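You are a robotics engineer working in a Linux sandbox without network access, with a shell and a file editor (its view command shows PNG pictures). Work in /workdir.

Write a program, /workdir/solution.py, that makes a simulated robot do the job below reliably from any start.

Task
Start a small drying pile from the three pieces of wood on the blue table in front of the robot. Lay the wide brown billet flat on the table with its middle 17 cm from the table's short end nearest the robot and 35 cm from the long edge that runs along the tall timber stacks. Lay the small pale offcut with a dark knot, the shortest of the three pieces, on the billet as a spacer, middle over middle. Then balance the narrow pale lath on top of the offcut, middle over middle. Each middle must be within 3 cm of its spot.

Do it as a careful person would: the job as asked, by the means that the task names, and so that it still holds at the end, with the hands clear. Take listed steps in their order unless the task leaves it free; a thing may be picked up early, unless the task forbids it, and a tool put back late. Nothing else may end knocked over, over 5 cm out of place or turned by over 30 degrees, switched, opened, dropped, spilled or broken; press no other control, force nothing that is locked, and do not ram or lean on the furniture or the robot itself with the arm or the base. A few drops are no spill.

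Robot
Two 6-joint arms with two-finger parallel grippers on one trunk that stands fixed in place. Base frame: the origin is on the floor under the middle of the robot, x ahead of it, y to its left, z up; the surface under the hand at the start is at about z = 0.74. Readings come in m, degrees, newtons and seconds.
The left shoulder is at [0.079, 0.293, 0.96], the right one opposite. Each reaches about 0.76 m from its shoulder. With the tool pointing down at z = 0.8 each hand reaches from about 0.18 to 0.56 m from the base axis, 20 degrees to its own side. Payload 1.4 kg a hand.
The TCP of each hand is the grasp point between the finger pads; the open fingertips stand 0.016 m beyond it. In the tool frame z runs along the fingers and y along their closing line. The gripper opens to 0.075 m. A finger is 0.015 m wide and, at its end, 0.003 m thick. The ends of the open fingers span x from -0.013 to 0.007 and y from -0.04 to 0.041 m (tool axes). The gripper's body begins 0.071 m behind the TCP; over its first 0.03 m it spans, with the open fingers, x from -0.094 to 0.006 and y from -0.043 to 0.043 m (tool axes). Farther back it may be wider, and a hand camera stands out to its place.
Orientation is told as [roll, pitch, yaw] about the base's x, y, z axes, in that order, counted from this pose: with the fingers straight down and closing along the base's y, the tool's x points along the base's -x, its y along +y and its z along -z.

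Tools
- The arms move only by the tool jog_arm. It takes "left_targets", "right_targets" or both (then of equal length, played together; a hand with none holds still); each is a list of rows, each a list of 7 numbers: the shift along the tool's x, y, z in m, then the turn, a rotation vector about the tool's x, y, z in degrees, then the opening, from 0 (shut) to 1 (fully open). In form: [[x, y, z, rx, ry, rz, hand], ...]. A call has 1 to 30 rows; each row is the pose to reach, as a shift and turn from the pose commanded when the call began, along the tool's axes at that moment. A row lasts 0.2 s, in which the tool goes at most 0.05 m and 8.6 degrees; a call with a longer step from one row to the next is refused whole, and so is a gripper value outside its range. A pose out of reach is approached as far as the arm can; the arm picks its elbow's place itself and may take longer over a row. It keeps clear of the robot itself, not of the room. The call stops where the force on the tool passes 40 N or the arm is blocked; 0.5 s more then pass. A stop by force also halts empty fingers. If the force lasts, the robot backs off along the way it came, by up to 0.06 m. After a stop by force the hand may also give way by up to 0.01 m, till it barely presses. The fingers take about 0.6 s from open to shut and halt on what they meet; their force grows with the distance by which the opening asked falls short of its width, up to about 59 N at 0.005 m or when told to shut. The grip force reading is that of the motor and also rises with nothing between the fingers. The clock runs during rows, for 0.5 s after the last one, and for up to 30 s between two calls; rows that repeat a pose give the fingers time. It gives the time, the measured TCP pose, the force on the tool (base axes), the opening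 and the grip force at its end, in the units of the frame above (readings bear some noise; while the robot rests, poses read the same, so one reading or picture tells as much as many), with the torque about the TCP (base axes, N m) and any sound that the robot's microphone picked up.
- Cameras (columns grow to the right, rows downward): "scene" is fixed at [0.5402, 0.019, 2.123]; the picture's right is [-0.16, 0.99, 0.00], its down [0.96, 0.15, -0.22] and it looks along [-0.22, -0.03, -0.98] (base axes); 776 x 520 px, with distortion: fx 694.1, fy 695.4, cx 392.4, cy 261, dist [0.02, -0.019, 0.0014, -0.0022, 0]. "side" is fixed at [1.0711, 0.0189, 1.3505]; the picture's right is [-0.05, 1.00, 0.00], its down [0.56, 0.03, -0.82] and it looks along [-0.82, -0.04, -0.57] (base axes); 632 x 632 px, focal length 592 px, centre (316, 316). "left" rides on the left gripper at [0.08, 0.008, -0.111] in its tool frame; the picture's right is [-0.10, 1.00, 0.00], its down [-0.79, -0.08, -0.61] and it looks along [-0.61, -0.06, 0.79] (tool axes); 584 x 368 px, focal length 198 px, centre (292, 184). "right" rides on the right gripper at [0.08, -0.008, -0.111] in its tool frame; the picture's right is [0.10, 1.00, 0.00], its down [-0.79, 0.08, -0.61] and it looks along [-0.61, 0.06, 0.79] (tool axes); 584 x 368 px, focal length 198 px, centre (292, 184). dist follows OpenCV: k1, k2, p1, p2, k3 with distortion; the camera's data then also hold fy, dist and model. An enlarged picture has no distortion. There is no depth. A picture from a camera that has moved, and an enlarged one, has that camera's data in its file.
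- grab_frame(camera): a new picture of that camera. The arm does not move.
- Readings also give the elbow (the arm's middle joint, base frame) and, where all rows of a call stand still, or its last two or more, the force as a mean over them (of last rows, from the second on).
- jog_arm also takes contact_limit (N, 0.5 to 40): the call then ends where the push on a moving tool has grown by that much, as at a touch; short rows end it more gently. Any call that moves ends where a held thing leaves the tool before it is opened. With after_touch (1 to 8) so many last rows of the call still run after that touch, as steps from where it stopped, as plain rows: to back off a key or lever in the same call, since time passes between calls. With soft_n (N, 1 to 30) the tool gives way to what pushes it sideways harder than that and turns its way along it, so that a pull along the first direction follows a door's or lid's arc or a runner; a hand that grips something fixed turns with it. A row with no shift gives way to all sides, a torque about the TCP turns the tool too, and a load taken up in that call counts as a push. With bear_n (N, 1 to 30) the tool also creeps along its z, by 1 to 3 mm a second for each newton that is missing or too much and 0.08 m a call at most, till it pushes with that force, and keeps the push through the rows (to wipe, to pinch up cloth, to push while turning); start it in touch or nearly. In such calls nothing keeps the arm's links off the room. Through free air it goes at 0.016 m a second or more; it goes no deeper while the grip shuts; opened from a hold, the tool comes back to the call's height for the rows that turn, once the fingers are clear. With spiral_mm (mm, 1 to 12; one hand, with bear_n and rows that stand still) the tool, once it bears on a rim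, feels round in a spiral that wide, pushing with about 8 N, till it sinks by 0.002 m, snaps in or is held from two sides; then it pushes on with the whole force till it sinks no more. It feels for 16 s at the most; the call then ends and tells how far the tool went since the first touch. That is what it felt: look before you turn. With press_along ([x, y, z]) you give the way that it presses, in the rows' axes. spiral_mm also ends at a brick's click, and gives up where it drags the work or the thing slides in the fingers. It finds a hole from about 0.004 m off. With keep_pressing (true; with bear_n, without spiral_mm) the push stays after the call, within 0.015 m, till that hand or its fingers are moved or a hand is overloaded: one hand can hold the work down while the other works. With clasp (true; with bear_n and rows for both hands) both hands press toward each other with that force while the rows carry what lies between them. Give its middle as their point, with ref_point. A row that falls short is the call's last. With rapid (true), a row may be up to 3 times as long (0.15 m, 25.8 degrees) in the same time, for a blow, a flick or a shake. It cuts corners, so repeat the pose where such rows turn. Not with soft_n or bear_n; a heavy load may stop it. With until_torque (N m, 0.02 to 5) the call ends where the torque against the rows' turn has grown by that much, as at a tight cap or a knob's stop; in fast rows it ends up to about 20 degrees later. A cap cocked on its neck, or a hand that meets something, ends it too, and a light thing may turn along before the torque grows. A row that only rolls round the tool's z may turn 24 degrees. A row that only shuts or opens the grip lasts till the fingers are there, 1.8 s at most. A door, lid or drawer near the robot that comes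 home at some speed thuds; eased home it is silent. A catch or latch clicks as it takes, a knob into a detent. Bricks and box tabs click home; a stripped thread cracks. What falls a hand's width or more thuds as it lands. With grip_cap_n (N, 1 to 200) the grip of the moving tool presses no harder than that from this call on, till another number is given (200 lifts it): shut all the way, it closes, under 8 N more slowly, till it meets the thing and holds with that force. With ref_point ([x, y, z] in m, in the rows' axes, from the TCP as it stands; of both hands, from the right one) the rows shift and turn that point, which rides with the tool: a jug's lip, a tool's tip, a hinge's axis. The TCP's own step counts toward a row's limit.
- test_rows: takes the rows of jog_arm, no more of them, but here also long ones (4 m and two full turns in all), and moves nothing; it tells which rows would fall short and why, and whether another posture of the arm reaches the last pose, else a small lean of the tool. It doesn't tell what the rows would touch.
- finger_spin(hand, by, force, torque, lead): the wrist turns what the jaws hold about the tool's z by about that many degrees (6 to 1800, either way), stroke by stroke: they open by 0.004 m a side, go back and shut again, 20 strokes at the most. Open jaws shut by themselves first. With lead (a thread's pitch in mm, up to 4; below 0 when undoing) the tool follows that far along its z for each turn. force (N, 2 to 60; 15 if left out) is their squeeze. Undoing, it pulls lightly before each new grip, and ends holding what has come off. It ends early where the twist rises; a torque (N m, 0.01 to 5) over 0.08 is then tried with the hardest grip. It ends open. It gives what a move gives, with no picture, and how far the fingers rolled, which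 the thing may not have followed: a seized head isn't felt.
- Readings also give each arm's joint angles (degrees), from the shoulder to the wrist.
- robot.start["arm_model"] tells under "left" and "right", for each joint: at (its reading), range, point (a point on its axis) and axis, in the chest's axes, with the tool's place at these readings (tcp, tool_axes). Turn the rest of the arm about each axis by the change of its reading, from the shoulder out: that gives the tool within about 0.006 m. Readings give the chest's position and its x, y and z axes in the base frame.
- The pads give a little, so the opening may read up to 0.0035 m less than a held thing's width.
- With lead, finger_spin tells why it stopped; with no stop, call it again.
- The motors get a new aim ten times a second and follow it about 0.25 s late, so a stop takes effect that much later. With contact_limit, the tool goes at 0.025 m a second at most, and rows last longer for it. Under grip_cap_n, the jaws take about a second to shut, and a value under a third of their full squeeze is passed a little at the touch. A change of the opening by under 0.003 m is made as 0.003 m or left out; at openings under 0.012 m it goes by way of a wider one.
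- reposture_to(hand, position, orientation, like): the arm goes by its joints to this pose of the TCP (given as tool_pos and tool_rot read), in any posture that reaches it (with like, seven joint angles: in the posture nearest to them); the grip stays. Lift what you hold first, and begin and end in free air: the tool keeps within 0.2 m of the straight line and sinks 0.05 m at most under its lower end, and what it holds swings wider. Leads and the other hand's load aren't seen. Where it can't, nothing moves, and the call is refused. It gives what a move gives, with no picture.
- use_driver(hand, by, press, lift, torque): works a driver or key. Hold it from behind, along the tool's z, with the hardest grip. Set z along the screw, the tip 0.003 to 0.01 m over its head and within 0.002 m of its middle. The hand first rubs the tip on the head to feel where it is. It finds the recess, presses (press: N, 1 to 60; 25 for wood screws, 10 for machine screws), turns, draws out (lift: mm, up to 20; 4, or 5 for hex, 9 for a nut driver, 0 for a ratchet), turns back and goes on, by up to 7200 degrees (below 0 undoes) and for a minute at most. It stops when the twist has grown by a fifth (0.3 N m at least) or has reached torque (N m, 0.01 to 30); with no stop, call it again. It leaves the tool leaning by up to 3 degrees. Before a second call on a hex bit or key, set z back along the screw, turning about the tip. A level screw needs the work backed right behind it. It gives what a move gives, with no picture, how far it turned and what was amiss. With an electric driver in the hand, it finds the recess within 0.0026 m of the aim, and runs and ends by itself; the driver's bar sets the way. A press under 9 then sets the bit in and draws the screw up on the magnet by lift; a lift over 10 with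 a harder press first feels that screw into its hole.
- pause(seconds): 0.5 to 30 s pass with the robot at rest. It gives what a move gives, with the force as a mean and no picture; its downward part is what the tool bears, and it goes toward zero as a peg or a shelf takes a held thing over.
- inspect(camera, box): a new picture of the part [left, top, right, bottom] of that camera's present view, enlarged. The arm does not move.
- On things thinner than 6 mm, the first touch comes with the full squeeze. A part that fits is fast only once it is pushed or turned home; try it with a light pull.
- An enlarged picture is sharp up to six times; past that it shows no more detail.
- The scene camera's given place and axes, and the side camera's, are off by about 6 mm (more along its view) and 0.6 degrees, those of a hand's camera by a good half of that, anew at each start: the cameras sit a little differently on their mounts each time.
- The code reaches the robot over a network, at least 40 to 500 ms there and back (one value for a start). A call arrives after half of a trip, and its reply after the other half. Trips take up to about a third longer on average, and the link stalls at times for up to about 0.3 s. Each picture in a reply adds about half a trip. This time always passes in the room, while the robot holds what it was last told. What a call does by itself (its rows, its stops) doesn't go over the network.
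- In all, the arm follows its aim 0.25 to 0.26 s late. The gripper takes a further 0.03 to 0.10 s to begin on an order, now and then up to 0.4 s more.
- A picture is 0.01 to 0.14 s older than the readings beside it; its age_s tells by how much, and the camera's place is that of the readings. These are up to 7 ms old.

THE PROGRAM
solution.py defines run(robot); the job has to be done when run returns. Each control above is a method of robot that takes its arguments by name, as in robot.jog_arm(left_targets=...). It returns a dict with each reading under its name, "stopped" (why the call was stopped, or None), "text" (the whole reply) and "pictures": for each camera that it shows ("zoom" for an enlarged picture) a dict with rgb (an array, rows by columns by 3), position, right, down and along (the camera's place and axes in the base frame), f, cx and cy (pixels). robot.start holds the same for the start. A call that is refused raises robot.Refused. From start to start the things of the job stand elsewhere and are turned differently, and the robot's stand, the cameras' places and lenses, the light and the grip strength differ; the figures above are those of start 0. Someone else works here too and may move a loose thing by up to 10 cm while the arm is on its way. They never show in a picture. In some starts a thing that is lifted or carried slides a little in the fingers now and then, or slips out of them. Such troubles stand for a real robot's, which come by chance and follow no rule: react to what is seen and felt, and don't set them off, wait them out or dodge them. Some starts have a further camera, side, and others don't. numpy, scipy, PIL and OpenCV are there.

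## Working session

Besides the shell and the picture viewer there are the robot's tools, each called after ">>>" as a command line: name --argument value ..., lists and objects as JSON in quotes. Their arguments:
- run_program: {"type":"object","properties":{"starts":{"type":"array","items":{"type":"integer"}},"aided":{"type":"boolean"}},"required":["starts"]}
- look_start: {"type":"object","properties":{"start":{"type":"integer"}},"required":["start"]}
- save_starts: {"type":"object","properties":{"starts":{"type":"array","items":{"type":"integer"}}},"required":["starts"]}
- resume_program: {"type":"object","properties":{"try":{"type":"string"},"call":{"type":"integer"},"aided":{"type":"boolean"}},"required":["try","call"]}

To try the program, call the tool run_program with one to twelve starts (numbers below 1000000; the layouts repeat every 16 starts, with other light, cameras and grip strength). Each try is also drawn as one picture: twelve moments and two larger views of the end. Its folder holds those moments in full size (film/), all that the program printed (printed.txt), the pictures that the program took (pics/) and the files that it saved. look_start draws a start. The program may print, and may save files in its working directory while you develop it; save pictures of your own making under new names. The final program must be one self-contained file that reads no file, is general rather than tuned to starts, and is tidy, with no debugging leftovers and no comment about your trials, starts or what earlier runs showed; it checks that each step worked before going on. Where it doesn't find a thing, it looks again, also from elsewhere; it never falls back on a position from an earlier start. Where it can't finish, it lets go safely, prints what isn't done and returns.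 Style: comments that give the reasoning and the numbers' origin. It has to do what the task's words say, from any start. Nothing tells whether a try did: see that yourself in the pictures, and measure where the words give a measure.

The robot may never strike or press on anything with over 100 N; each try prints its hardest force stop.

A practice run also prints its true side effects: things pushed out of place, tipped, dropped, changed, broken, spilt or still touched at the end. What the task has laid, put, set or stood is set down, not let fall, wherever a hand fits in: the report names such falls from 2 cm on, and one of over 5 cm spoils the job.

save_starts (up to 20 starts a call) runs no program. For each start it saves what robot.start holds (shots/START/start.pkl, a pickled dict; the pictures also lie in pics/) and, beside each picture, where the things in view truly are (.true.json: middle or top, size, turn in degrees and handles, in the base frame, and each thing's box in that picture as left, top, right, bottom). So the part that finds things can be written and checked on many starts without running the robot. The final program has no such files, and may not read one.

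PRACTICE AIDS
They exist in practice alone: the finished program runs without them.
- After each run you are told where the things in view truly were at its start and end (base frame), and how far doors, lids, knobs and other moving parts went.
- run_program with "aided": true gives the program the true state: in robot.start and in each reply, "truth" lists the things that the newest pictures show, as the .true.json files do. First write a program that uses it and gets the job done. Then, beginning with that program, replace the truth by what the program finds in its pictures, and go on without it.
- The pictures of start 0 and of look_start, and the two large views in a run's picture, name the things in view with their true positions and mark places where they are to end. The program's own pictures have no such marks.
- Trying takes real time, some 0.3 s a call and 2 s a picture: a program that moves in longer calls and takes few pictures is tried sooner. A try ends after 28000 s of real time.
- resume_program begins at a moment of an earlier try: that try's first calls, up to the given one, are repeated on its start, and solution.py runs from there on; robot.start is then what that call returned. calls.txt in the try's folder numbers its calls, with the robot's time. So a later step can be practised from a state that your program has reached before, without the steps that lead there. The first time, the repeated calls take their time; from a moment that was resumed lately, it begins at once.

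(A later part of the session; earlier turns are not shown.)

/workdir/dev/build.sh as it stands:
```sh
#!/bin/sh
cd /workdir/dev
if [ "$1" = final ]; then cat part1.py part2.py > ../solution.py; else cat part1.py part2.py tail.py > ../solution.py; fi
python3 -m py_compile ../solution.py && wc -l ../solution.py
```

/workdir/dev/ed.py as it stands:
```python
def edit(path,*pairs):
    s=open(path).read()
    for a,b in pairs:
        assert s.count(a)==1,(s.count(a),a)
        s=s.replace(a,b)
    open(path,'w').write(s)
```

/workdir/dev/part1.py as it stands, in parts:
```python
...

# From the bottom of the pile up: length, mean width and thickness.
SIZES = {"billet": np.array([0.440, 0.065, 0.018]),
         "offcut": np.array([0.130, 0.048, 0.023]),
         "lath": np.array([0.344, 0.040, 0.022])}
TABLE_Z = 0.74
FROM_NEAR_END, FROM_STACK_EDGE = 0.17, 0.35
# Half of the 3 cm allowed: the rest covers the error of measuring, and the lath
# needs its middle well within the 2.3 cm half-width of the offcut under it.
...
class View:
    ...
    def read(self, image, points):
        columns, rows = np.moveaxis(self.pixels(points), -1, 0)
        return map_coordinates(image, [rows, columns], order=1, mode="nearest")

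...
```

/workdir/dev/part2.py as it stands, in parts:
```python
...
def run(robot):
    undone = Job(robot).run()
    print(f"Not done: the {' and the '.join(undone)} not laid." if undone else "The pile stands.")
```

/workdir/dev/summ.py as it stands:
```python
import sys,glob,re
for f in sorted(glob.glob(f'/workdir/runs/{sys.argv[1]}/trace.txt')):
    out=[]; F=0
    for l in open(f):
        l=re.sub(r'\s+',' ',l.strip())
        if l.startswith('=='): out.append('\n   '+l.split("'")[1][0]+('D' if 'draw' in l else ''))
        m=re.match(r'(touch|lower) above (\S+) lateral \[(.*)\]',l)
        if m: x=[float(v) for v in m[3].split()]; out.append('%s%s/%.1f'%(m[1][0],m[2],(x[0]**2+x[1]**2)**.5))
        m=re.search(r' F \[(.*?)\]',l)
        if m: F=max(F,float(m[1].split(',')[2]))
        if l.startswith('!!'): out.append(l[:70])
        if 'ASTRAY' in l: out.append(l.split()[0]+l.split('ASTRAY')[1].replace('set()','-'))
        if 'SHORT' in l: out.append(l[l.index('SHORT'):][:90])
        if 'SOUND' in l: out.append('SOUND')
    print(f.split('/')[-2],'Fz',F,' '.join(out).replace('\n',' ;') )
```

```bash
cd /workdir; grep -n -E '^==|^!!' runs/024_start17017/trace.txt; awk '/== draw/{c++} c>=1 && c<=2' runs/024_start17017/trace.txt | cut -c1-250 | sed -n 1,45p; cd dev; python3 summ.py '024*'
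```

```text
11:!! moved billet [ 18.2 -75.6] 12
12:== carry ('billet', 'left', 0, 180, 0) cost 1.2 [326.  -75.4 749. ] 65
15:!! Setback('not where it should be: billet')
19:== draw ('billet', 'right', 'draw', 10) cost 4.6 [296.2 -89.4 749. ] 90
35:!! Setback('the fingertips have slid off the billet')
39:== draw ('billet', 'right', 'draw', 18) cost 4.6 [281.8 -89.  749. ] 92
61:== carry ('billet', 'right', 0, 0, 0) cost 1.3 [326.  -75.4 749. ] 110
102:== carry ('offcut', 'left', 0, 0, 0) cost 0.5 [328.3 -73.5 769.5] 20
144:== carry ('lath', 'right', 0, 0, 0) cost 0.7 [329.4 -72.  792. ] 110
== draw ('billet', 'right', 'draw', 10) cost 4.6 [296.2 -89.4 749. ] 90
   jog 48.6 r 13 [-174.7  410.1   60.1] [-2.4  9.3 30.6  0. ]  -> [206.  -94.5 867. ] [-1.9, 8.8, -0.3] F [-2.4, -2.7, -0.2] w 0.0 38.3   
look#7 r dhand [ 3.8 -2.2  2.9] [-1.1  1.4 -0.6] drift [-0.1 -1.4 -3.2] [ 0.4  2.2 -0.8] | b [185.7 -90.3 749. ] [ 0.   0.  89.9] err [-0.3 -4.3 -0. ] tilt 0 | l [ 344.4 -369.   751. ] [-0.  -0.  -0.1] err [-1.6 -3.  -0. ] tilt 0 | o [332.8 189.1 751
   jog 51.0 r 5 [-3.3  7.5 68.8] [-1.4 -1.1 -1.2  0. ]  -> [202.  -85.5 799.7] [0.2, 7.3, 0.8] F [-0.3, -0.2, 2.6] w 0.0 38.6   
look#8 r dhand [ 1.5 -0.1  0.1] [-0.1  0.3  0. ] drift [ 1.4 -1.4 -3.1] [ 0.2  2.4 -0.8] | b [185.4 -90.5 749. ] [ 0.   0.  89.8] err [-0.6 -4.5 -0. ] tilt 0 | l [ 344.3 -369.   751. ] [-0.  -0.  -0.1] err [-1.7 -3.  -0. ] tilt 0 | o [332.8 189.  751
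   jog 52.6 r 2 [ 4.6 -3.7  4.6] [ 0.4  0.2 -0.   0. ]  -> [196.6 -89.1 795.2] [-0.1, 7.6, 0.8] F [0.7, -0.5, 2.4] w 0.0 38.2   
   jog 53.6 r 2 [-1.  -0.   3.9] [ 0.2 -0.   0.   0. ]  -> [195.8 -90.3 790.4] [-0.6, 8.0, 0.7] F [0.5, -0.1, 0.5] w 0.0 37.8   
   jog 54.6 r 2 [-1.8  1.2  3.8] [-0.3 -0.4 -0.1  0. ]  -> [197.7 -86.  787.5] [0.2, 7.2, 0.8] F [1.4, -0.9, 2.7] w 0.0 38.7   
   jog 55.6 r 2 [ 0.2 -3.1  4. ] [0.5 0.4 0.  0. ]  -> [196.2 -88.8 783.4] [-0.3, 7.7, 0.6] F [-0.8, -0.1, 1.3] w 0.0 38.2   
   jog 56.6 r 2 [-1.4 -0.3  3.9] [-0.  -0.1 -0.2  0. ]  -> [196.7 -89.1 779.4] [-0.3, 7.7, 0.6] F [-0.1, 1.1, 2.0] w 0.0 38.4   
   jog 57.6 r 2 [-0.9  0.   3.9] [-0.  -0.1 -0.2  0. ]  -> [197.2 -89.4 774.6] [-0.1, 7.6, 1.1] F [0.8, 0.4, 0.7] w 0.0 37.8   
   jog 58.6 r 2 [-0.4  0.3  4. ] [ 0.1 -0.   0.3  0. ]  -> [197.6 -89.  773.7] [0.0, 7.5, 1.1] F [-0.6, -0.6, 4.1] w 0.0 38.4   
   jog 59.6 r 2 [ 0.  -0.1  4. ] [0.2 0.1 0.3 0. ]  -> [197.4 -88.5 773.5] [-0.1, 7.5, 0.8] F [-0.3, -0.8, 8.9] w 0.0 38.4   
   jog 60.8 r 3 [ 1.  -0.  -7.9] [-0.  0. -0.  0.]  -> [196.8 -89.3 774. ] [-0.2, 7.6, 0.7] F [-0.9, 0.3, 2.4] w 0.0 37.7   
  touch above -4.8 lateral [-0.2 -0.2]
   jog 65.6 r 21 [-108.3   -0.   -19.2] [0. 0. 0. 0.] ['bear_n', 'press_along'] -> [282.2 -94.4 754.4] [-1.9, 13.1, 0.3] F [-7.5, -1.6, 6.5] w 0.0 38.5   
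!! Setback('the fingertips have slid off the billet')
   jog 67.4 r 6 [  7.9  -1.1 -34.1] [-0. -0.  0.  0.]  -> [300.4 -92.2 769.8] [-1.1, 8.7, 0.3] F [0.1, -1.0, -1.8] w 0.0 37.6   
   jog 71.2 r 16 [  68.2 -439.  -146.4] [  2.1 -11.1 -30.3   1. ]  -> [ 257.  -528.8  936.6] [-2.5, -2.6, 30.8] F [-2.1, 2.9, -1.5] w 0.075 0.0   
look#9 | b [201.8 -91.3 749. ] [-0.   0.  91.6] err [-1.2 -3.3 -0. ] tilt 0 | l [ 344.8 -368.8  751. ] [-0.  -0.  -0.1] err [-1.2 -2.8 -0. ] tilt 0 | o [332.7 188.9 751.5] [-0.   0.  -0.1] err [ 0.7 -4.1  0.5] tilt 0 
== draw ('billet', 'right', 'draw', 18) cost 4.6 [281.8 -89.  749. ] 92
   jog 75.5 r 13 [-184.   402.9   64.4] [-5.6 18.5 29.5  0. ]  -> [215.3 -91.9 870. ] [0.2, 15.2, 1.5] F [-1.6, -2.0, 0.4] w 0.0 39.2   
look#10 r dhand [-0.  -0.4  2.5] [ 0.5  0.4 -0.3] drift [ 1.3 -1.8 -0.6] [ 0.8  2.8 -1.2] | b [201.8 -91.4 749. ] [-0.  -0.  91.6] err [-1.2 -3.4 -0. ] tilt 0 | l [ 344.5 -369.2  751. ] [0.  0.  0.1] err [-1.5 -3.2  0. ] tilt 0 | o [332.8 189.  751.5
   jog 77.9 r 5 [-17.9   2.2  71.7] [ 0.8 -0.1  0.6  0. ]  -> [215.5 -84.4 798.3] [-0.1, 15.2, 0.9] F [-0.7, -0.8, 1.8] w 0.0 39.1   
look#11 r dhand [ 0.2 -0.3  0.2] [-0.   0.1 -0.1] drift [ 1.5 -2.1 -0.5] [ 0.8  2.9 -1.2] | b [201.9 -92.  749. ] [-0.  -0.  91.6] err [-1.1 -4.  -0. ] tilt 0 | l [ 344.3 -369.   751. ] [ 0.   0.  -0.1] err [-1.7 -3.   0. ] tilt 0 | o [332.6 189.  75
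   jog 79.6 r 2 [ 1.3 -5.1  4.5] [ 0.7 -0.1 -0.1  0. ]  -> [211.7 -89.  794.5] [-0.6, 15.4, 0.7] F [1.0, 0.8, 0.6] w 0.0 39.3   
   jog 80.6 r 2 [-2.7 -0.5  3.4] [ 0.3 -0.3 -0.3  0. ]  -> [213.5 -88.8 790.1] [-0.7, 14.9, 0.9] F [0.6, -0.8, 1.1] w 0.0 39.6   
   jog 81.6 r 2 [-0.9 -0.6  3.9] [ 0.2  0.2 -0.1  0. ]  -> [212.3 -90.8 785.5] [-1.4, 15.2, 0.9] F [-0.7, -0.4, 1.3] w 0.0 39.0   
   jog 82.6 r 2 [-2.2  1.4  3.5] [-0.5 -0.1 -0.1  0. ]  -> [214.2 -89.8 780.9] [-0.9, 14.8, 1.0] F [0.3, -0.6, -0.4] w 0.0 39.1   
   jog 83.6 r 2 [-0.3  0.4  4.1] [-0.1  0.3 -0.   0. ]  -> [213.8 -90.  777. ] [-1.1, 15.0, 1.0] F [-1.1, -0.4, 2.0] w 0.0 39.3   
   jog 84.6 r 2 [-0.7  0.6  3.9] [-0.3  0.1 -0.   0. ]  -> [213.1 -89.3 773.7] [-1.0, 15.2, 1.0] F [-0.6, -0.5, 2.5] w 0.0 39.7   
   jog 85.6 r 2 [-1.4 -0.1  3.8] [-0.2 -0.1 -0.   0. ]  -> [213.5 -89.5 773.4] [-0.6, 15.5, 1.1] F [0.6, -0.8, 4.3] w 0.0 39.3   
   jog 86.6 r 2 [-1.   0.1  3.9] [ 0.2 -0.4  0.1  0. ]  -> [213.4 -88.8 773. ] [-0.5, 15.3, 1.3] F [2.0, -0.3, 6.3] w 0.0 39.3   
   jog 87.8 r 3 [ 2.1 -0.1 -7.7] [ 0. -0. -0.  0.]  -> [213.  -89.4 773.7] [-0.6, 15.5, 1.2] F [1.8, 1.0, 2.1] w 0.0 39.6   
  touch above -3.1 lateral [-0.4  0.1]
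   jog 91.8 r 17 [-75.9   2.  -25.2] [0. 0. 0. 0.] ['bear_n', 'press_along'] -> [263.8 -92.1 771.1] [-1.9, 22.7, 0.0] F [-5.9, -2.8, 8.2] w 0.0 39.0   
   jog 94.6 r 11 [-27.8   0.7  -9.2] [0. 0. 0. 0.] ['bear_n', 'press_along'] -> [287.  -92.5 770.9] [-2.6, 24.4, -0.1] F [-7.2, -2.1, 10.1] w 0.0 38.8   
   jog 97.6 r 12 [33.6 -0.9 11.2] [0. 0. 0. 0.] ['bear_n', 'press_along'] -> [283.3 -90.3 771.6] [-0.5, 18.6, 0.2] F [6.1, -1.5, 12.9] w 0.0 39.2   
   jog 99.4 r 6 [ 11.2  -0.3 -33.2] [0. 0. 0. 0.]  -> [281.2 -88.6 776.3] [-1.0, 16.7, 1.0] F [2.4, 1.1, -2.9] w 0.0 39.8   
   jog 103.2 r 16 [  73.4 -441.2 -131.2] [  5.  -19.2 -29.6   1. ]  -> [ 258.1 -527.   930.9] [-3.1, -3.2, 31.2] F [-1.9, 1.3, -0.6] w 0.075 0.2   
look#12 | b [281.9 -89.1 749. ] [-0.  -0.  91.4] err [22.9 -4.1 -0. ] tilt 0 | l [ 344.9 -368.8  751. ] [ 0.   0.  -0.1] err [-1.1 -2.8  0. ] tilt 0 | o [332.7 188.9 751.5] [-0.   0.  -0.1] err [ 0.7 -4.1  0.5] tilt 0 ASTRAY [{'billet'}]
look#13 | b [259.6 -87.3 749. ] [-0.   0.  79.9] err [ 0.6 -2.3  0. ] tilt 0 | o [332.6 188.9 751.5] [-0.   0.  -0.1] err [ 0.6 -4.1  0.5] tilt 0 | l [ 345.  -368.8  751. ] [ 0.   0.  -0.1] err [-1.  -2.8  0. ] tilt 0 
== carry ('billet', 'right', 0, 0, 0) cost 1.3 [326.  -75.4 749. ] 110
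   jog 109.2 r 13 [-224.6  381.8   62.6] [ -1.4   0.6 -50.    1. ]  -> [256.6 -85.4 866. ] [-3.0, -0.5, 81.3] F [0.8, 0.2, 0.5] w 0.075 0.1   
look#14 r dhand [-2.1 -3.1 -4.6] [-1.3  0.5  0.9] drift [-0.6 -5.2 -5.1] [-0.6  3.3 -0.4] | b [259.4 -87.5 749. ] [-0.   0.  79.9] err [ 0.4 -2.5  0. ] tilt 0 | l [ 344.7 -368.9  751. ] [-0.   0.  -0.2] err [-1.3 -2.9 -0. ] tilt 0 | o [332.8 188.9 75
024_start17008 Fz 11.7  ;   bD t-2.0/0.7  ;   b l0.9/3.5 l-0.4/1.0 t-2.6/1.2  ;   o l-2.3/1.9 l0.3/1.5 t1.2/0.7 !! moved lath [-54.1 -9.1] 9  ;   l look#22 [-, {'lath'}] !! Setback('not where it should be: lath') look#23 [{'lath'}]  ;   l l0.4/0.6 l-1.7/0.1 t1.0/0.4
024_start17009 Fz 7.1  ;   b l1.1/2.8 l-1.8/2.1 t-3.3/2.1 !! moved offcut [ 87.4 -41.3] 14  ;   o look#11 [{'offcut'}, -] !! Setback('not where it should be: offcut') look#12 [{'offcut'}]  ;   o l-2.2/0.6 l1.1/1.3 t-0.1/1.0  ;   l l-1.5/1.5 l1.2/1.1 t-1.6/0.7
024_start17010 Fz 6.1  ;   b l-3.6/2.5 l-1.9/0.6 t-8.6/1.0  ;   o l-0.7/0.9 l-1.9/0.9 t-0.4/0.4 !! moved lath [58.6 10.3] -15  ;   l look#18 [-, {'lath'}] !! Setback('not where it should be: lath') look#19 [{'lath'}]  ;   l l1.0/0.4 l1.1/0.9 t-0.6/3.2
024_start17011 Fz 13.1  ;   l l0.6/1.3 l-1.8/1.2 t-2.8/1.1  ;   bD t-1.0/0.6  ;   b l0.6/1.6 l-1.0/0.8 t-2.2/0.2  ;   o l0.0/1.2 l0.7/1.3 t3.1/1.6 !! moved lath [ 66.3 -16.1] 13  ;   l look#29 [-, {'lath'}] !! Setback('not where it should be: lath') look#30 [{'lath'}]  ;   l l1.0/3.0 l-0.4/1.7 t-0.6/1.8
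024_start17012 Fz 5.0  ;   b l-0.5/0.5 l0.3/0.2 t-2.1/1.5 !! moved offcut [ 38.7 -17.7] 10  ;   o look#11 [{'offcut'}, {'offcut'}] !! Setback('not where it should be: offcut') look#12 [{'offcut'}]  ;   o l1.0/3.7 l-1.0/1.3 t1.0/2.5  ;   l l0.9/0.1 l-3.0/0.7 t0.8/1.6
024_start17013 Fz 5.5  ;   b l0.6/0.7 l-1.5/1.4 t-1.3/1.3  ;   o l-0.1/0.4 l-2.0/1.3 t0.0/2.3 !! moved lath [27.8 22.6] 3  ;   l look#18 [-, {'lath'}] !! Setback('not where it should be: lath') look#19 [{'lath'}]  ;   l l-0.1/0.2 l-0.0/0.6 t0.2/1.7
024_start17014 Fz 0 
024_start17015 Fz 5.3 !! moved billet [ -6.4 -90.8] -15  ;   b look#4 [{'billet'}, {'billet'}] !! Setback('not where it should be: billet') look#5 [{'billet'}]  ;   b l-0.3/3.0 l-3.2/1.7 t-3.1/0.6  ;   o l1.4/0.6 l-0.9/0.5 t1.8/0.7  ;   l l-2.6/0.2 l-0.1/1.3 t2.2/3.4
024_start17016 Fz 6.2 !! moved billet [22.2 35.4] 1  ;   b look#4 [-, {'billet'}] !! Setback('not where it should be: billet') look#5 [{'billet'}]  ;   b l-0.7/1.4 l-1.6/0.6 t-4.2/0.1  ;   o l-0.5/3.2 l-2.2/1.2 t-0.7/1.1  ;   l l-1.4/0.4 l-0.0/1.7 t-2.1/2.4  ;   l l0.2/0.1 l-0.9/0.1 t-0.9/0.4
024_start17017 Fz 12.9 !! moved billet [ 18.2 -75.6] 12  ;   b look#4 [{'billet'}, {'billet'}] !! Setback('not where it should be: billet') look#5 [{'billet'}]  ;   bD t-4.8/0.3 !! Setback('the fingertips have slid off the billet')  ;   bD t-3.1/0.4 look#12 [{'billet'}]  ;   b l-0.9/0.8 l0.4/1.1 t0.8/2.5  ;   o l-0.0/0.6 l-0.2/0.9 t0.9/1.4  ;   l l-0.3/1.2 l-1.1/0.1 t1.9/0.3
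024_start17018 Fz 4.4  ;   b l-1.4/0.4 l0.4/0.7 t-4.3/1.1 !! moved offcut [-71.1 -11.1] 2  ;   o look#11 [{'offcut'}, -] !! Setback('not where it should be: offcut') look#12 [{'offcut'}]  ;   o l0.3/1.5 l0.2/0.4 t-0.7/1.3  ;   l l0.3/1.4 l1.3/2.3 t-0.1/2.8
024_start17019 Fz 12.4  ;   bD t-0.7/0.7  ;   b l0.1/2.0 l-0.1/0.6 t6.2/3.3  ;   o l-1.8/1.3 l-1.4/0.8 t0.3/1.1 !! moved lath [-22.9 22.4] 8  ;   l l-2.4/1.0 l1.2/1.3 t7.2/0.7
```

```bash
cd /workdir; python3 - <<'E'
import re,glob,numpy as np
for f in sorted(glob.glob('/workdir/runs/0[12]*/trace.txt')):
    if int(f.split('/')[-2][:3])<12: continue
    lines=open(f).read().split('\n'); 
    for i,l in enumerate(lines):
        if l.startswith('== draw'):
            name=l.split("'")[1][0]; b0=b1=None; tips=[]; t0=None; note=''
            for m in lines[i+1:]:
                if m.startswith('=='): break
                if m.startswith('!!'): note=m[12:50]
                if m.startswith('look'):
                    q=re.search(r'\| %s \[([^\]]*)\] \[([^\]]*)\] err \[([^\]]*)\]'%name,m)
                    if q:
                        p=np.array(q[1].split(),float)-np.array(q[3].split(),float); y=float(q[2].split()[2])
                        if not tips: b0=p; y0=y
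                        else: b1=p; y1=y
                if 'jog' in m:
                    p=np.array(re.search(r'-> \[([^\]]*)\]',m)[1].split(),float)
                    if 'bear_n' in m: tips.append(p)
                    elif not tips: t0=p
            if tips and b0 is not None and b1 is not None: print(f.split('/')[-2],l[8:40],'from',b0[:2].round(),'tips',(tips[-1]-t0)[:2].round(),'piece',(b1-b0)[:2].round(),'turn %.0f'%((y1-y0+90)%180-90),note)
E
```

```text
012_start48 ('billet', 'left', 'draw', 0) co from [228.  66.] tips [ 44. -27.] piece [ 42. -26.] turn 0 
012_start51 ('billet', 'right', 'draw', 10)  from [ 235. -136.] tips [40.  3.] piece [30.  4.] turn -1 
012_start56 ('lath', 'right', 'draw', -18) c from [ 690. -290.] tips [-42.  -2.] piece [-34.   0.] turn 0 the right arm stopped: stopped in row 
012_start56 ('lath', 'right', 'draw', -10) c from [ 656. -290.] tips [-34.  -1.] piece [-27.  -1.] turn 0 
012_start57 ('billet', 'right', 'draw', 10)  from [186. -86.] tips [68. -4.] piece [ 7. -1.] turn 0 
012_start57 ('billet', 'right', 'draw', 10)  from [193. -87.] tips [74. -1.] piece [22. -2.] turn 3 
012_start57 ('billet', 'right', 'draw', 10)  from [215. -89.] tips [62.  5.] piece [9. 0.] turn 1 
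012_start57 ('billet', 'right', 'draw', 10)  from [224. -89.] tips [63.  2.] piece [8. 0.] turn 1 
012_start57 ('billet', 'right', 'draw', 10)  from [232. -89.] tips [64.  4.] piece [12.  0.] turn 0 
013_start35 ('billet', 'right', 'draw', 10)  from [ 235. -136.] tips [40.  0.] piece [24.  2.] turn 2 
013_start41 ('billet', 'right', 'draw', 10)  from [186. -86.] tips [103.  -1.] piece [98.  4.] turn -15 
013_start57 ('billet', 'right', 'draw', 10)  from [186. -86.] tips [101.   0.] piece [85. -3.] turn 14 
014_start10009 ('billet', 'right', 'draw', 18)  from [186. -86.] tips [101.  -0.] piece [97. -4.] turn 14 
014_start12011 ('billet', 'left', 'draw', 10) c from [241.  27.] tips [ 35. -27.] piece [ 25. -20.] turn -0 
014_start4003 ('billet', 'right', 'draw', 10)  from [ 235. -136.] tips [41.  6.] piece [31.  6.] turn 1 
014_start9008 ('billet', 'left', 'draw', 0) co from [228.  66.] tips [ 50. -32.] piece [ 46. -30.] turn 0 
016_start14000 ('billet', 'left', 'draw', 0) co from [228.  66.] tips [ 44. -26.] piece [ 36. -22.] turn 0 
016_start14003 ('billet', 'right', 'draw', 10)  from [ 235. -136.] tips [ 32. -22.] piece [ 19. -11.] turn 0 
016_start14009 ('billet', 'left', 'draw', 0) co from [186. -86.] tips [-8. -8.] piece [-1. -1.] turn -0 
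016_start14009 ('billet', 'left', 'draw', 0) co from [185. -87.] tips [-13. -12.] piece [-9. -9.] turn -0 
016_start14009 ('billet', 'left', 'draw', 10) c from [176. -96.] tips [126.  69.] piece [112.  62.] turn 1 
019_start13003 ('billet', 'left', 'draw', 10) c from [241.  27.] tips [39.  2.] piece [25. -1.] turn 3 
019_start14009 ('billet', 'left', 'draw', 10) c from [186. -86.] tips [72. -5.] piece [59.  1.] turn -11 
019_start14009 ('lath', 'right', 'draw', 0) cos from [ 346. -366.] tips [38. 22.] piece [35. 19.] turn 0 
019_start15001 ('billet', 'right', 'draw', 18)  from [186. -86.] tips [67. -6.] piece [64.  0.] turn -15 
019_start15001 ('lath', 'right', 'draw', 0) cos from [ 346. -366.] tips [36. 23.] piece [35. 23.] turn 0 
024_start17008 ('billet', 'left', 'draw', 10) c from [228.  66.] tips [39.  1.] piece [29.  2.] turn -2 
024_start17011 ('billet', 'right', 'draw', 18)  from [ 235. -136.] tips [38.  3.] piece [27.  2.] turn 1 
024_start17017 ('billet', 'right', 'draw', 10)  from [186. -86.] tips [85. -5.] piece [17. -2.] turn 2 the fingertips have slid off the bille
024_start17017 ('billet', 'right', 'draw', 18)  from [203. -88.] tips [70. -1.] piece [56.  3.] turn -12 
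024_start17019 ('billet', 'left', 'draw', 10) c from [241.  27.] tips [38.  1.] piece [28. -2.] turn 6 
```

```bash
cd /workdir/dev; python3 - <<'E'
from ed import edit
edit('part1.py',
('''# From the bottom of the pile up: length, mean width and thickness.
''','''# From the bottom of the pile up: each piece's measured length, width and thickness.
# The sawn sides are wavy, so the width is a mean.
'''),
('''TABLE_Z = 0.74
FROM_NEAR_END, FROM_STACK_EDGE = 0.17, 0.35
''','''# The table's height and the pile's spot on it, as the task gives them.
TABLE_Z = 0.74
FROM_NEAR_END, FROM_STACK_EDGE = 0.17, 0.35
'''))
edit('part2.py',
('''    print(f"Not done: the {' and the '.join(undone)} not laid." if undone else "The pile stands.")
''','''    print(f"Not done: laying the {', the '.join(undone)}." if undone else "The pile stands.")
'''))
E
./build.sh final; cd ..; python3 -m pyflakes solution.py 2>&1 | head; awk 'length>100{print FNR": "length}' solution.py | wc -l; awk 'length>104{print FNR": "length": "$0}' solution.py; python3 - <<'E'
import ast,re,collections
s=open('/workdir/solution.py').read(); t=ast.parse(s)
names=set()
for n in ast.walk(t):
    if isinstance(n,(ast.FunctionDef,ast.ClassDef)): names.add(n.name)
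    if isinstance(n,ast.Name) and isinstance(n.ctx,ast.Store): names.add(n.id)
    if isinstance(n,ast.Attribute) and isinstance(n.ctx,ast.Store): names.add(n.attr)
    if isinstance(n,ast.alias): names.add(n.asname or n.name)
    if isinstance(n,ast.arg): names.add(n.arg)
used=collections.Counter(n.id if isinstance(n,ast.Name) else n.attr for n in ast.walk(t) if isinstance(n,(ast.Name,ast.Attribute)) and isinstance(n.ctx,ast.Load))
print([n for n in names if not used[n]])
E
```

```text
1336 ../solution.py
python3.13: No module named pyflakes
18
560: 106:                 colour[backed] = view.read(view.pale, across[backed]) / (PALENESS[name] - PALENESS[other])
630: 109:     return x * spread, [{name for name in poses if edges[index, name].absent} for index in range(len(views))]
763: 109:             self.note(self.robot.jog_arm(**{f"{self.side}_targets": [[*back.tolist(), 0, 0, 0, self.grip]]}))
806: 108:             stuck = [len(heights) > steps and heights[-1 - steps] - heights[-1] < 0.003 for steps in (2, 6)]
944: 110:                                                  np.arange(0.08, self.table.width, 0.065), 0)).reshape(-1, 3):
981: 107:                 moves += [self.priced(Move(cost + 3 * abs(offset) + abs(turn_between(start, target)) / 300,
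997: 108:         for heading, distance in itertools.product(np.radians(range(0, 360, 30)), (0.05, 0.08, 0.11, 0.15)):
1004: 107:             lead = 1 / max(abs(along[0]) / (0.35 * SIZES[name][0]), abs(along[1]) / (0.2 * SIZES[name][1]))
1040: 109:         for move in sorted(self.draws(name, pieces) + self.relays(name, pieces), key=lambda move: move.cost):
1052: 110:             return self.aside(max(later + self.covering(name, pieces), key=lambda n: pieces[n][2, 3]), pieces)
['__init__', '_']
```

```bash
cd /workdir; awk 'length>100{print FNR": "$0}' solution.py; sed -n 255,500p solution.py
```

```text
273:         shifts = best + spacing * np.array(list(itertools.product(range(-count, count + 1), repeat=3)))
294:         blue = seen & (warmth < -0.5) & (view.read(view.rgb[..., 2], points) > 55)  # black has no hue
560:                 colour[backed] = view.read(view.pale, across[backed]) / (PALENESS[name] - PALENESS[other])
630:     return x * spread, [{name for name in poses if edges[index, name].absent} for index in range(len(views))]
681:         self.read = frame(reply[f"{self.side}_tool_pos"], *reply[f"{self.side}_tool_rot"][::-1]) @ DOWN
763:             self.note(self.robot.jog_arm(**{f"{self.side}_targets": [[*back.tolist(), 0, 0, 0, self.grip]]}))
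806:             stuck = [len(heights) > steps and heights[-1 - steps] - heights[-1] < 0.003 for steps in (2, 6)]
879:         too_near = PLATE_MIDDLE[0] + PLATE_SIZE[0] / 2 + 0.06 - footprint(name, waypoint)[:, 0].min()
925:         best = yaw_of(pieces["billet"]) + 90 * (name == "offcut") if under else yaw_of(self.spot) + 90
930:             if room_round(name, pose, later) > 0.02 and (under or self.table.inset(outline).min() > 0):
944:                                                  np.arange(0.08, self.table.width, 0.065), 0)).reshape(-1, 3):
981:                 moves += [self.priced(Move(cost + 3 * abs(offset) + abs(turn_between(start, target)) / 300,
997:         for heading, distance in itertools.product(np.radians(range(0, 360, 30)), (0.05, 0.08, 0.11, 0.15)):
999:             swept = [start @ frame(share * distance * along) for share in np.linspace(0.25, 1.25, 5)]
1004:             lead = 1 / max(abs(along[0]) / (0.35 * SIZES[name][0]), abs(along[1]) / (0.2 * SIZES[name][1]))
1009:                     moves.append(self.priced(Move(2.5 + 3 * distance, name, arm, hold, swept[3], False,
1040:         for move in sorted(self.draws(name, pieces) + self.relays(name, pieces), key=lambda move: move.cost):
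1052:             return self.aside(max(later + self.covering(name, pieces), key=lambda n: pieces[n][2, 3]), pieces)
def find_mount(picture, mount, opening):
    """Correct a hand camera's place on its hand by where it sees the fingers.

    The given place is some 3 mm off, and the billet leaves the open jaws only
    5 mm a side.  The shift that puts the outline on the sharpest edges wins.
    """
    view = View(picture, mount)
    colour = np.log(view.rgb + 20)
    points, across = [], []
    for outline in fingers(FINGER_OUTLINE, opening):
        for a, b in zip(outline, outline[1:]):
            count = max(2, int(norm(b - a) / 0.0015))
            line = a + np.outer((np.arange(count) + 0.5) / count, b - a)
            points.append(line)
            across.append(0.0007 * unit(np.cross(line - view.eye, b - a)))
    points, across = np.vstack(points), np.vstack(across)
    best = np.zeros(3)
    for spacing, count in ((0.001, 8), (0.00025, 4)):
        shifts = best + spacing * np.array(list(itertools.product(range(-count, count + 1), repeat=3)))
        moved = points - shifts[:, None]
        contrast = norm([view.read(channel, moved + across) - view.read(channel, moved - across)
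                         for channel in np.moveaxis(colour, -1, 0)], axis=0)
        best = shifts[np.sqrt(contrast).sum(1).argmax()]
    return shifted(mount, best)


# ------------------------------------------------- finding table and pieces

Rim = namedtuple("Rim", "contrast distance")


class Paint:
    """A view laid out on the table's plane: where it shows blue paint, and how bright it is."""

    SPACING, CORNER = 0.002, np.array([0, -0.9, TABLE_Z])

    def __init__(self, view, bodies=()):
        points = self.CORNER + self.SPACING * grid(np.arange(500.0), np.arange(900.0), 0)
        seen, warmth = view.sees(points, bodies), view.read(view.warmth, points)
        blue = seen & (warmth < -0.5) & (view.read(view.rgb[..., 2], points) > 55)  # black has no hue
        if blue.sum() * self.SPACING ** 2 < 0.03:
            raise Setback("cannot find the table")
        # Under a blue cast shaded greys turn bluish too, but the paint stays well ahead.
        blue &= warmth < np.median(warmth[blue]) + 0.4
        self.middle = np.median(points[blue], axis=0)
        # Wood may be lying on the paint or not, so it does not count either way.
        paint = np.where(seen & (view.read(view.wood, points) < WOOD), blue, np.nan)
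        brightness = np.where(seen, np.log(view.read(view.rgb.mean(-1), points) + 8), np.nan)
        self.maps = np.dstack([paint, brightness]).astype(np.float32)

    def edge(self, pose):
        """The contrast and distance of the table's edge ahead of a pose on the paint."""
        strips = apply(pose, grid(np.arange(0, 0.65, 0.001), np.arange(-0.45, 0.45, 0.005), 0))
        cells = ((strips - self.CORNER) / self.SPACING).astype(np.float32)
        sample = cv2.remap(self.maps, cells[..., 1], cells[..., 0], cv2.INTER_LINEAR,
                           borderValue=(np.nan, np.nan))
        paint, brightness = np.moveaxis(sample[:, np.nansum(sample[..., 0], 0) > 30], -1, 0)
        # The paint is chipped off a dark rim.  Within 15 mm of where it has dwindled to
        # a tenth, the table ends at the straight line where the lighter floor begins.
        ended = np.nansum(paint, 1) < 0.1 * np.isfinite(paint).sum(1)
        rim = min(np.argmax(ended | np.isnan(brightness).all(1)), 600)
        rise = np.fmax(brightness[rim + 6:rim + 19] - brightness[rim:rim + 13], 0)
        # A camera's error can shift the plate by 3 cm in its picture, so an edge that
        # close to a hidden place may be the plate's own.
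        contrast = rise[:, np.isfinite(brightness[rim + 35])].sum(1)
        return Rim(contrast.max(), 0.001 * (rim + 3 + contrast.argmax()))


class Table:
    """The table top, by its near end and its right and left edges."""

    HEADINGS = {"near": 180, "right": -90, "left": 90}
    CLEAR = 10  # contrast; a clean edge gives about 2 for each centimetre of its length

    def __init__(self, view):
        paint = Paint(view)

        def edges(yaw):
            return {side: paint.edge(frame(paint.middle, yaw + turn))
                    for side, turn in self.HEADINGS.items()}

        def sharpness(yaw):
            return sum(edge.contrast for edge in edges(yaw).values())

        rough = max(range(-30, 31), key=sharpness)
        yaw = max(rough + np.arange(-1, 1, 0.1), key=sharpness)
        self.middle, self.edges = frame(paint.middle, yaw), edges(yaw)
        self.hidden = {side for side in self.edges if not self.shows(side)}

    def shows(self, side):
        return self.edges[side].contrast > self.CLEAR

    def complete(self, view, pieces, *sides):
        """Seek those of the edges that the first view did not show, from 15 cm inside them."""
        for side in self.hidden.intersection(sides):
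            inside = self.edges[side].distance - 0.15
            pose = self.middle @ frame(yaw=self.HEADINGS[side]) @ frame((inside, 0, 0))
            edge = Paint(view, bodies_of(pieces)).edge(pose)
            if edge.contrast > max(self.edges[side].contrast, self.CLEAR):
                self.edges[side] = Rim(edge.contrast, inside + edge.distance)

    @property
    def pose(self):
        """At the near right corner, with x along the table."""
        return self.middle @ frame((-self.edges["near"].distance, -self.edges["right"].distance, 0))

    @property
    def width(self):
        return self.edges["right"].distance + self.edges["left"].distance

    def inset(self, points):
        """How far inside the near end and the long edges the points lie."""
        x, y = np.moveaxis((points[..., :2] - self.middle[:2, 3]) @ self.middle[:2, :2], -1, 0)
        near, right, left = (edge.distance for edge in self.edges.values())
        return np.minimum(near + x, np.minimum(right + y, left - y))

    def spot(self, views):
        """The pile's spot.  The stacks are beyond the long edge where more timber shows."""
        beyond, timber = np.arange(0.1, 0.6, 0.02), {}
        for side, across in (("right", -beyond), ("left", self.width + beyond)):
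            points = apply(self.pose, grid(np.arange(0, 1.5, 0.02), across, 0))
            timber[side] = sum((view.sees(points) & (view.read(view.wood, points) > 1.9)).sum()
                               for view in views)
        stacks = max(timber, key=timber.get)
        if not (self.shows("near") and self.shows(stacks)):
            raise Setback("cannot find the table's edges")
        from_right = FROM_STACK_EDGE if stacks == "right" else self.width - FROM_STACK_EDGE
        return self.pose @ frame((FROM_NEAR_END, from_right, 0))


class Wood:
    """A view laid out at the height of the pieces' tops: where it shows wood."""

    CELL = 0.004

    def __init__(self, view, table, bodies=()):
        xs, ys = (np.arange(-0.12, end + 0.12, self.CELL) for end in (0.8, table.width))
        self.points, self.yaw = apply(table.pose, grid(xs, ys, 0.02)), yaw_of(table.pose)
        self.seen = view.sees(self.points, bodies)
        self.seen &= table.inset(view.at_height(self.points, TABLE_Z)) > -0.005
        self.any = self.seen & (view.read(view.wood, self.points) > WOOD)
        self.claimed = np.zeros_like(self.any)

    def covered(self, name, top, grow):
        return (abs(apply(inv(top), self.points))[..., :2] < SIZES[name][:2] / 2 + grow).all(-1)

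    def locate(self, name, own, least=0.25):
        """A piece's top, if that share of it is own cells and under a quarter is bare table."""
        # Other wood may be lying on this piece, whereas bare table rules it out.  More
        # of its own wood right round the rectangle speaks against it too.
        inside = np.select([own, self.any, self.seen], [1.0, 0.2, -1.0]).astype(np.float32)
        around = -own.astype(np.float32)
        length, width = SIZES[name][:2] / 2
        reach = int(length / self.CELL) + 8
        x, y = np.mgrid[-reach:reach + 1, -reach:reach + 1] * self.CELL

        def match(yaw):
            cos, sin = np.cos(np.radians(yaw)), np.sin(np.radians(yaw))
            outside = np.maximum(abs(cos * x + sin * y) - length, abs(cos * y - sin * x) - width)
            body = np.clip(0.5 - outside / self.CELL, 0, 1)
            ring = np.clip(2 - abs(outside - 0.007) / self.CELL, 0, 1)
            score = sum(fftconvolve(image, (kernel / kernel.sum()).astype(np.float32), "same")
                        for image, kernel in ((inside, body), (around, ring)))
            return score.max(), np.unravel_index(score.argmax(), score.shape), yaw

        coarse = max(match(yaw) for yaw in range(0, 180, 5))[2]
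        _, cell, yaw = max(match(coarse + turn) for turn in range(-3, 4))
        top = frame(self.points[cell], self.yaw + yaw)
        area = self.covered(name, top, 0)
        if own[area].mean() < least or (self.seen & ~self.any)[area].mean() > 0.25:
            return {}
        self.claimed |= self.covered(name, top, 0.01)
        return {name: top}


def find_by_shape(view, table, known):
    """The poses of further pieces, longest first, in the wood that the known ones leave."""
    wood, tops = Wood(view, table, bodies_of(known)), {}
    steep = unit(view.eye - wood.points)[..., 2] > 0.64  # under 40 degrees paint glares like wood
    for name in ("billet", "lath", "offcut"):
        if name not in known:
            # Half has to show, which the next smaller piece cannot fill.
            tops.update(wood.locate(name, wood.any & steep & ~wood.claimed, least=0.5))
    return {name: lying(name, top[:2, 3], yaw_of(top)) for name, top in tops.items()}


# View.pale of each piece, counted from that of the lath, the palest.
PALENESS = {"billet": -1.45, "offcut": -0.5, "lath": 0.0}


def find_by_colour(view, table):
    """The poses of those pieces that a view of the whole table shows, stacked or not."""
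    wood = Wood(view, table)
    if wood.any.sum() < 180:  # less than half of the smallest piece
        return {}
    # The lath is a quarter of all the wood and never lies covered for long, so the
    # palest tenth gives its colour under whatever light and colour cast.
    pale = view.read(view.pale, wood.points)
    pale -= np.percentile(pale[wood.any], 90)
    nearest = np.argmin([abs(pale - value) for value in PALENESS.values()], axis=0)
    own = {name: wood.any & (nearest == index) for index, name in enumerate(PALENESS)}
    tops = {**wood.locate("lath", own["lath"]), **wood.locate("billet", own["billet"])}
    # The offcut's colour lies between the others', so let it have all that they leave.
    own["offcut"] |= wood.any & ~wood.claimed
    if "lath" in tops:
        own["offcut"] &= ~wood.covered("lath", tops["lath"], 0.003)
    tops.update(wood.locate("offcut", own["offcut"]))

    # Where two pieces cross, the one on top has the same colour there as just beside
    # the crossing.  If there is no telling, take them to lie in the pile's order.
    over = {name: 0 for name in SIZES if name in tops}
    inner = {name: wood.covered(name, tops[name], -0.004) & wood.any for name in tops}
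    alone = sum(wood.covered(name, tops[name], 0.004) for name in tops) == 1
    for pair in itertools.combinations(over, 2):
        shared = inner[pair[0]] & inner[pair[1]]
        beside = {name: inner[name] & alone & wood.covered(other, tops[other], 0.04)
                  for name, other in (pair, pair[::-1])}
        if shared.any() and all(cells.any() for cells in beside.values()):
            colour = np.median(pale[shared])
            over[min(pair, key=lambda name: abs(np.median(pale[beside[name]]) - colour))] += 1
        elif shared.any():
            over[pair[1]] += 1
    poses = {}
    for name in sorted(over, key=over.get):
        place, yaw = tops[name][:3, 3], yaw_of(tops[name])
        below = dict(poses) if over[name] else {}
        for _ in range(2):  # a piece that lies higher is seen farther from the camera's foot
            poses[name] = resting(name, place, yaw, below)
            place = view.at_height(place, poses[name][2, 3] + SIZES[name][2] / 2)
    return poses


def resting(name, place, yaw, below):
    """How a piece comes to lie at that place on the table and the pieces below it.

    Its underside is the plane that is lowest under its middle and yet passes over
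    every point that could bear it.  That makes it lie flat where its middle is
    borne, and lean where it is not.
    """
    flat = lying(name, place, yaw)
    outline = footprint(name, flat)
    bearing = [np.c_[outline, np.full(4, TABLE_Z)]]
    for other, pose in below.items():
        shared = overlap(outline, footprint(other, pose, -0.002))
        top = apply(pose, np.array([0, 0, SIZES[other][2] / 2]))
        bearing.append(np.c_[shared, top[2] - (shared - top[:2]) @ pose[:2, 2] / pose[2, 2]])
```

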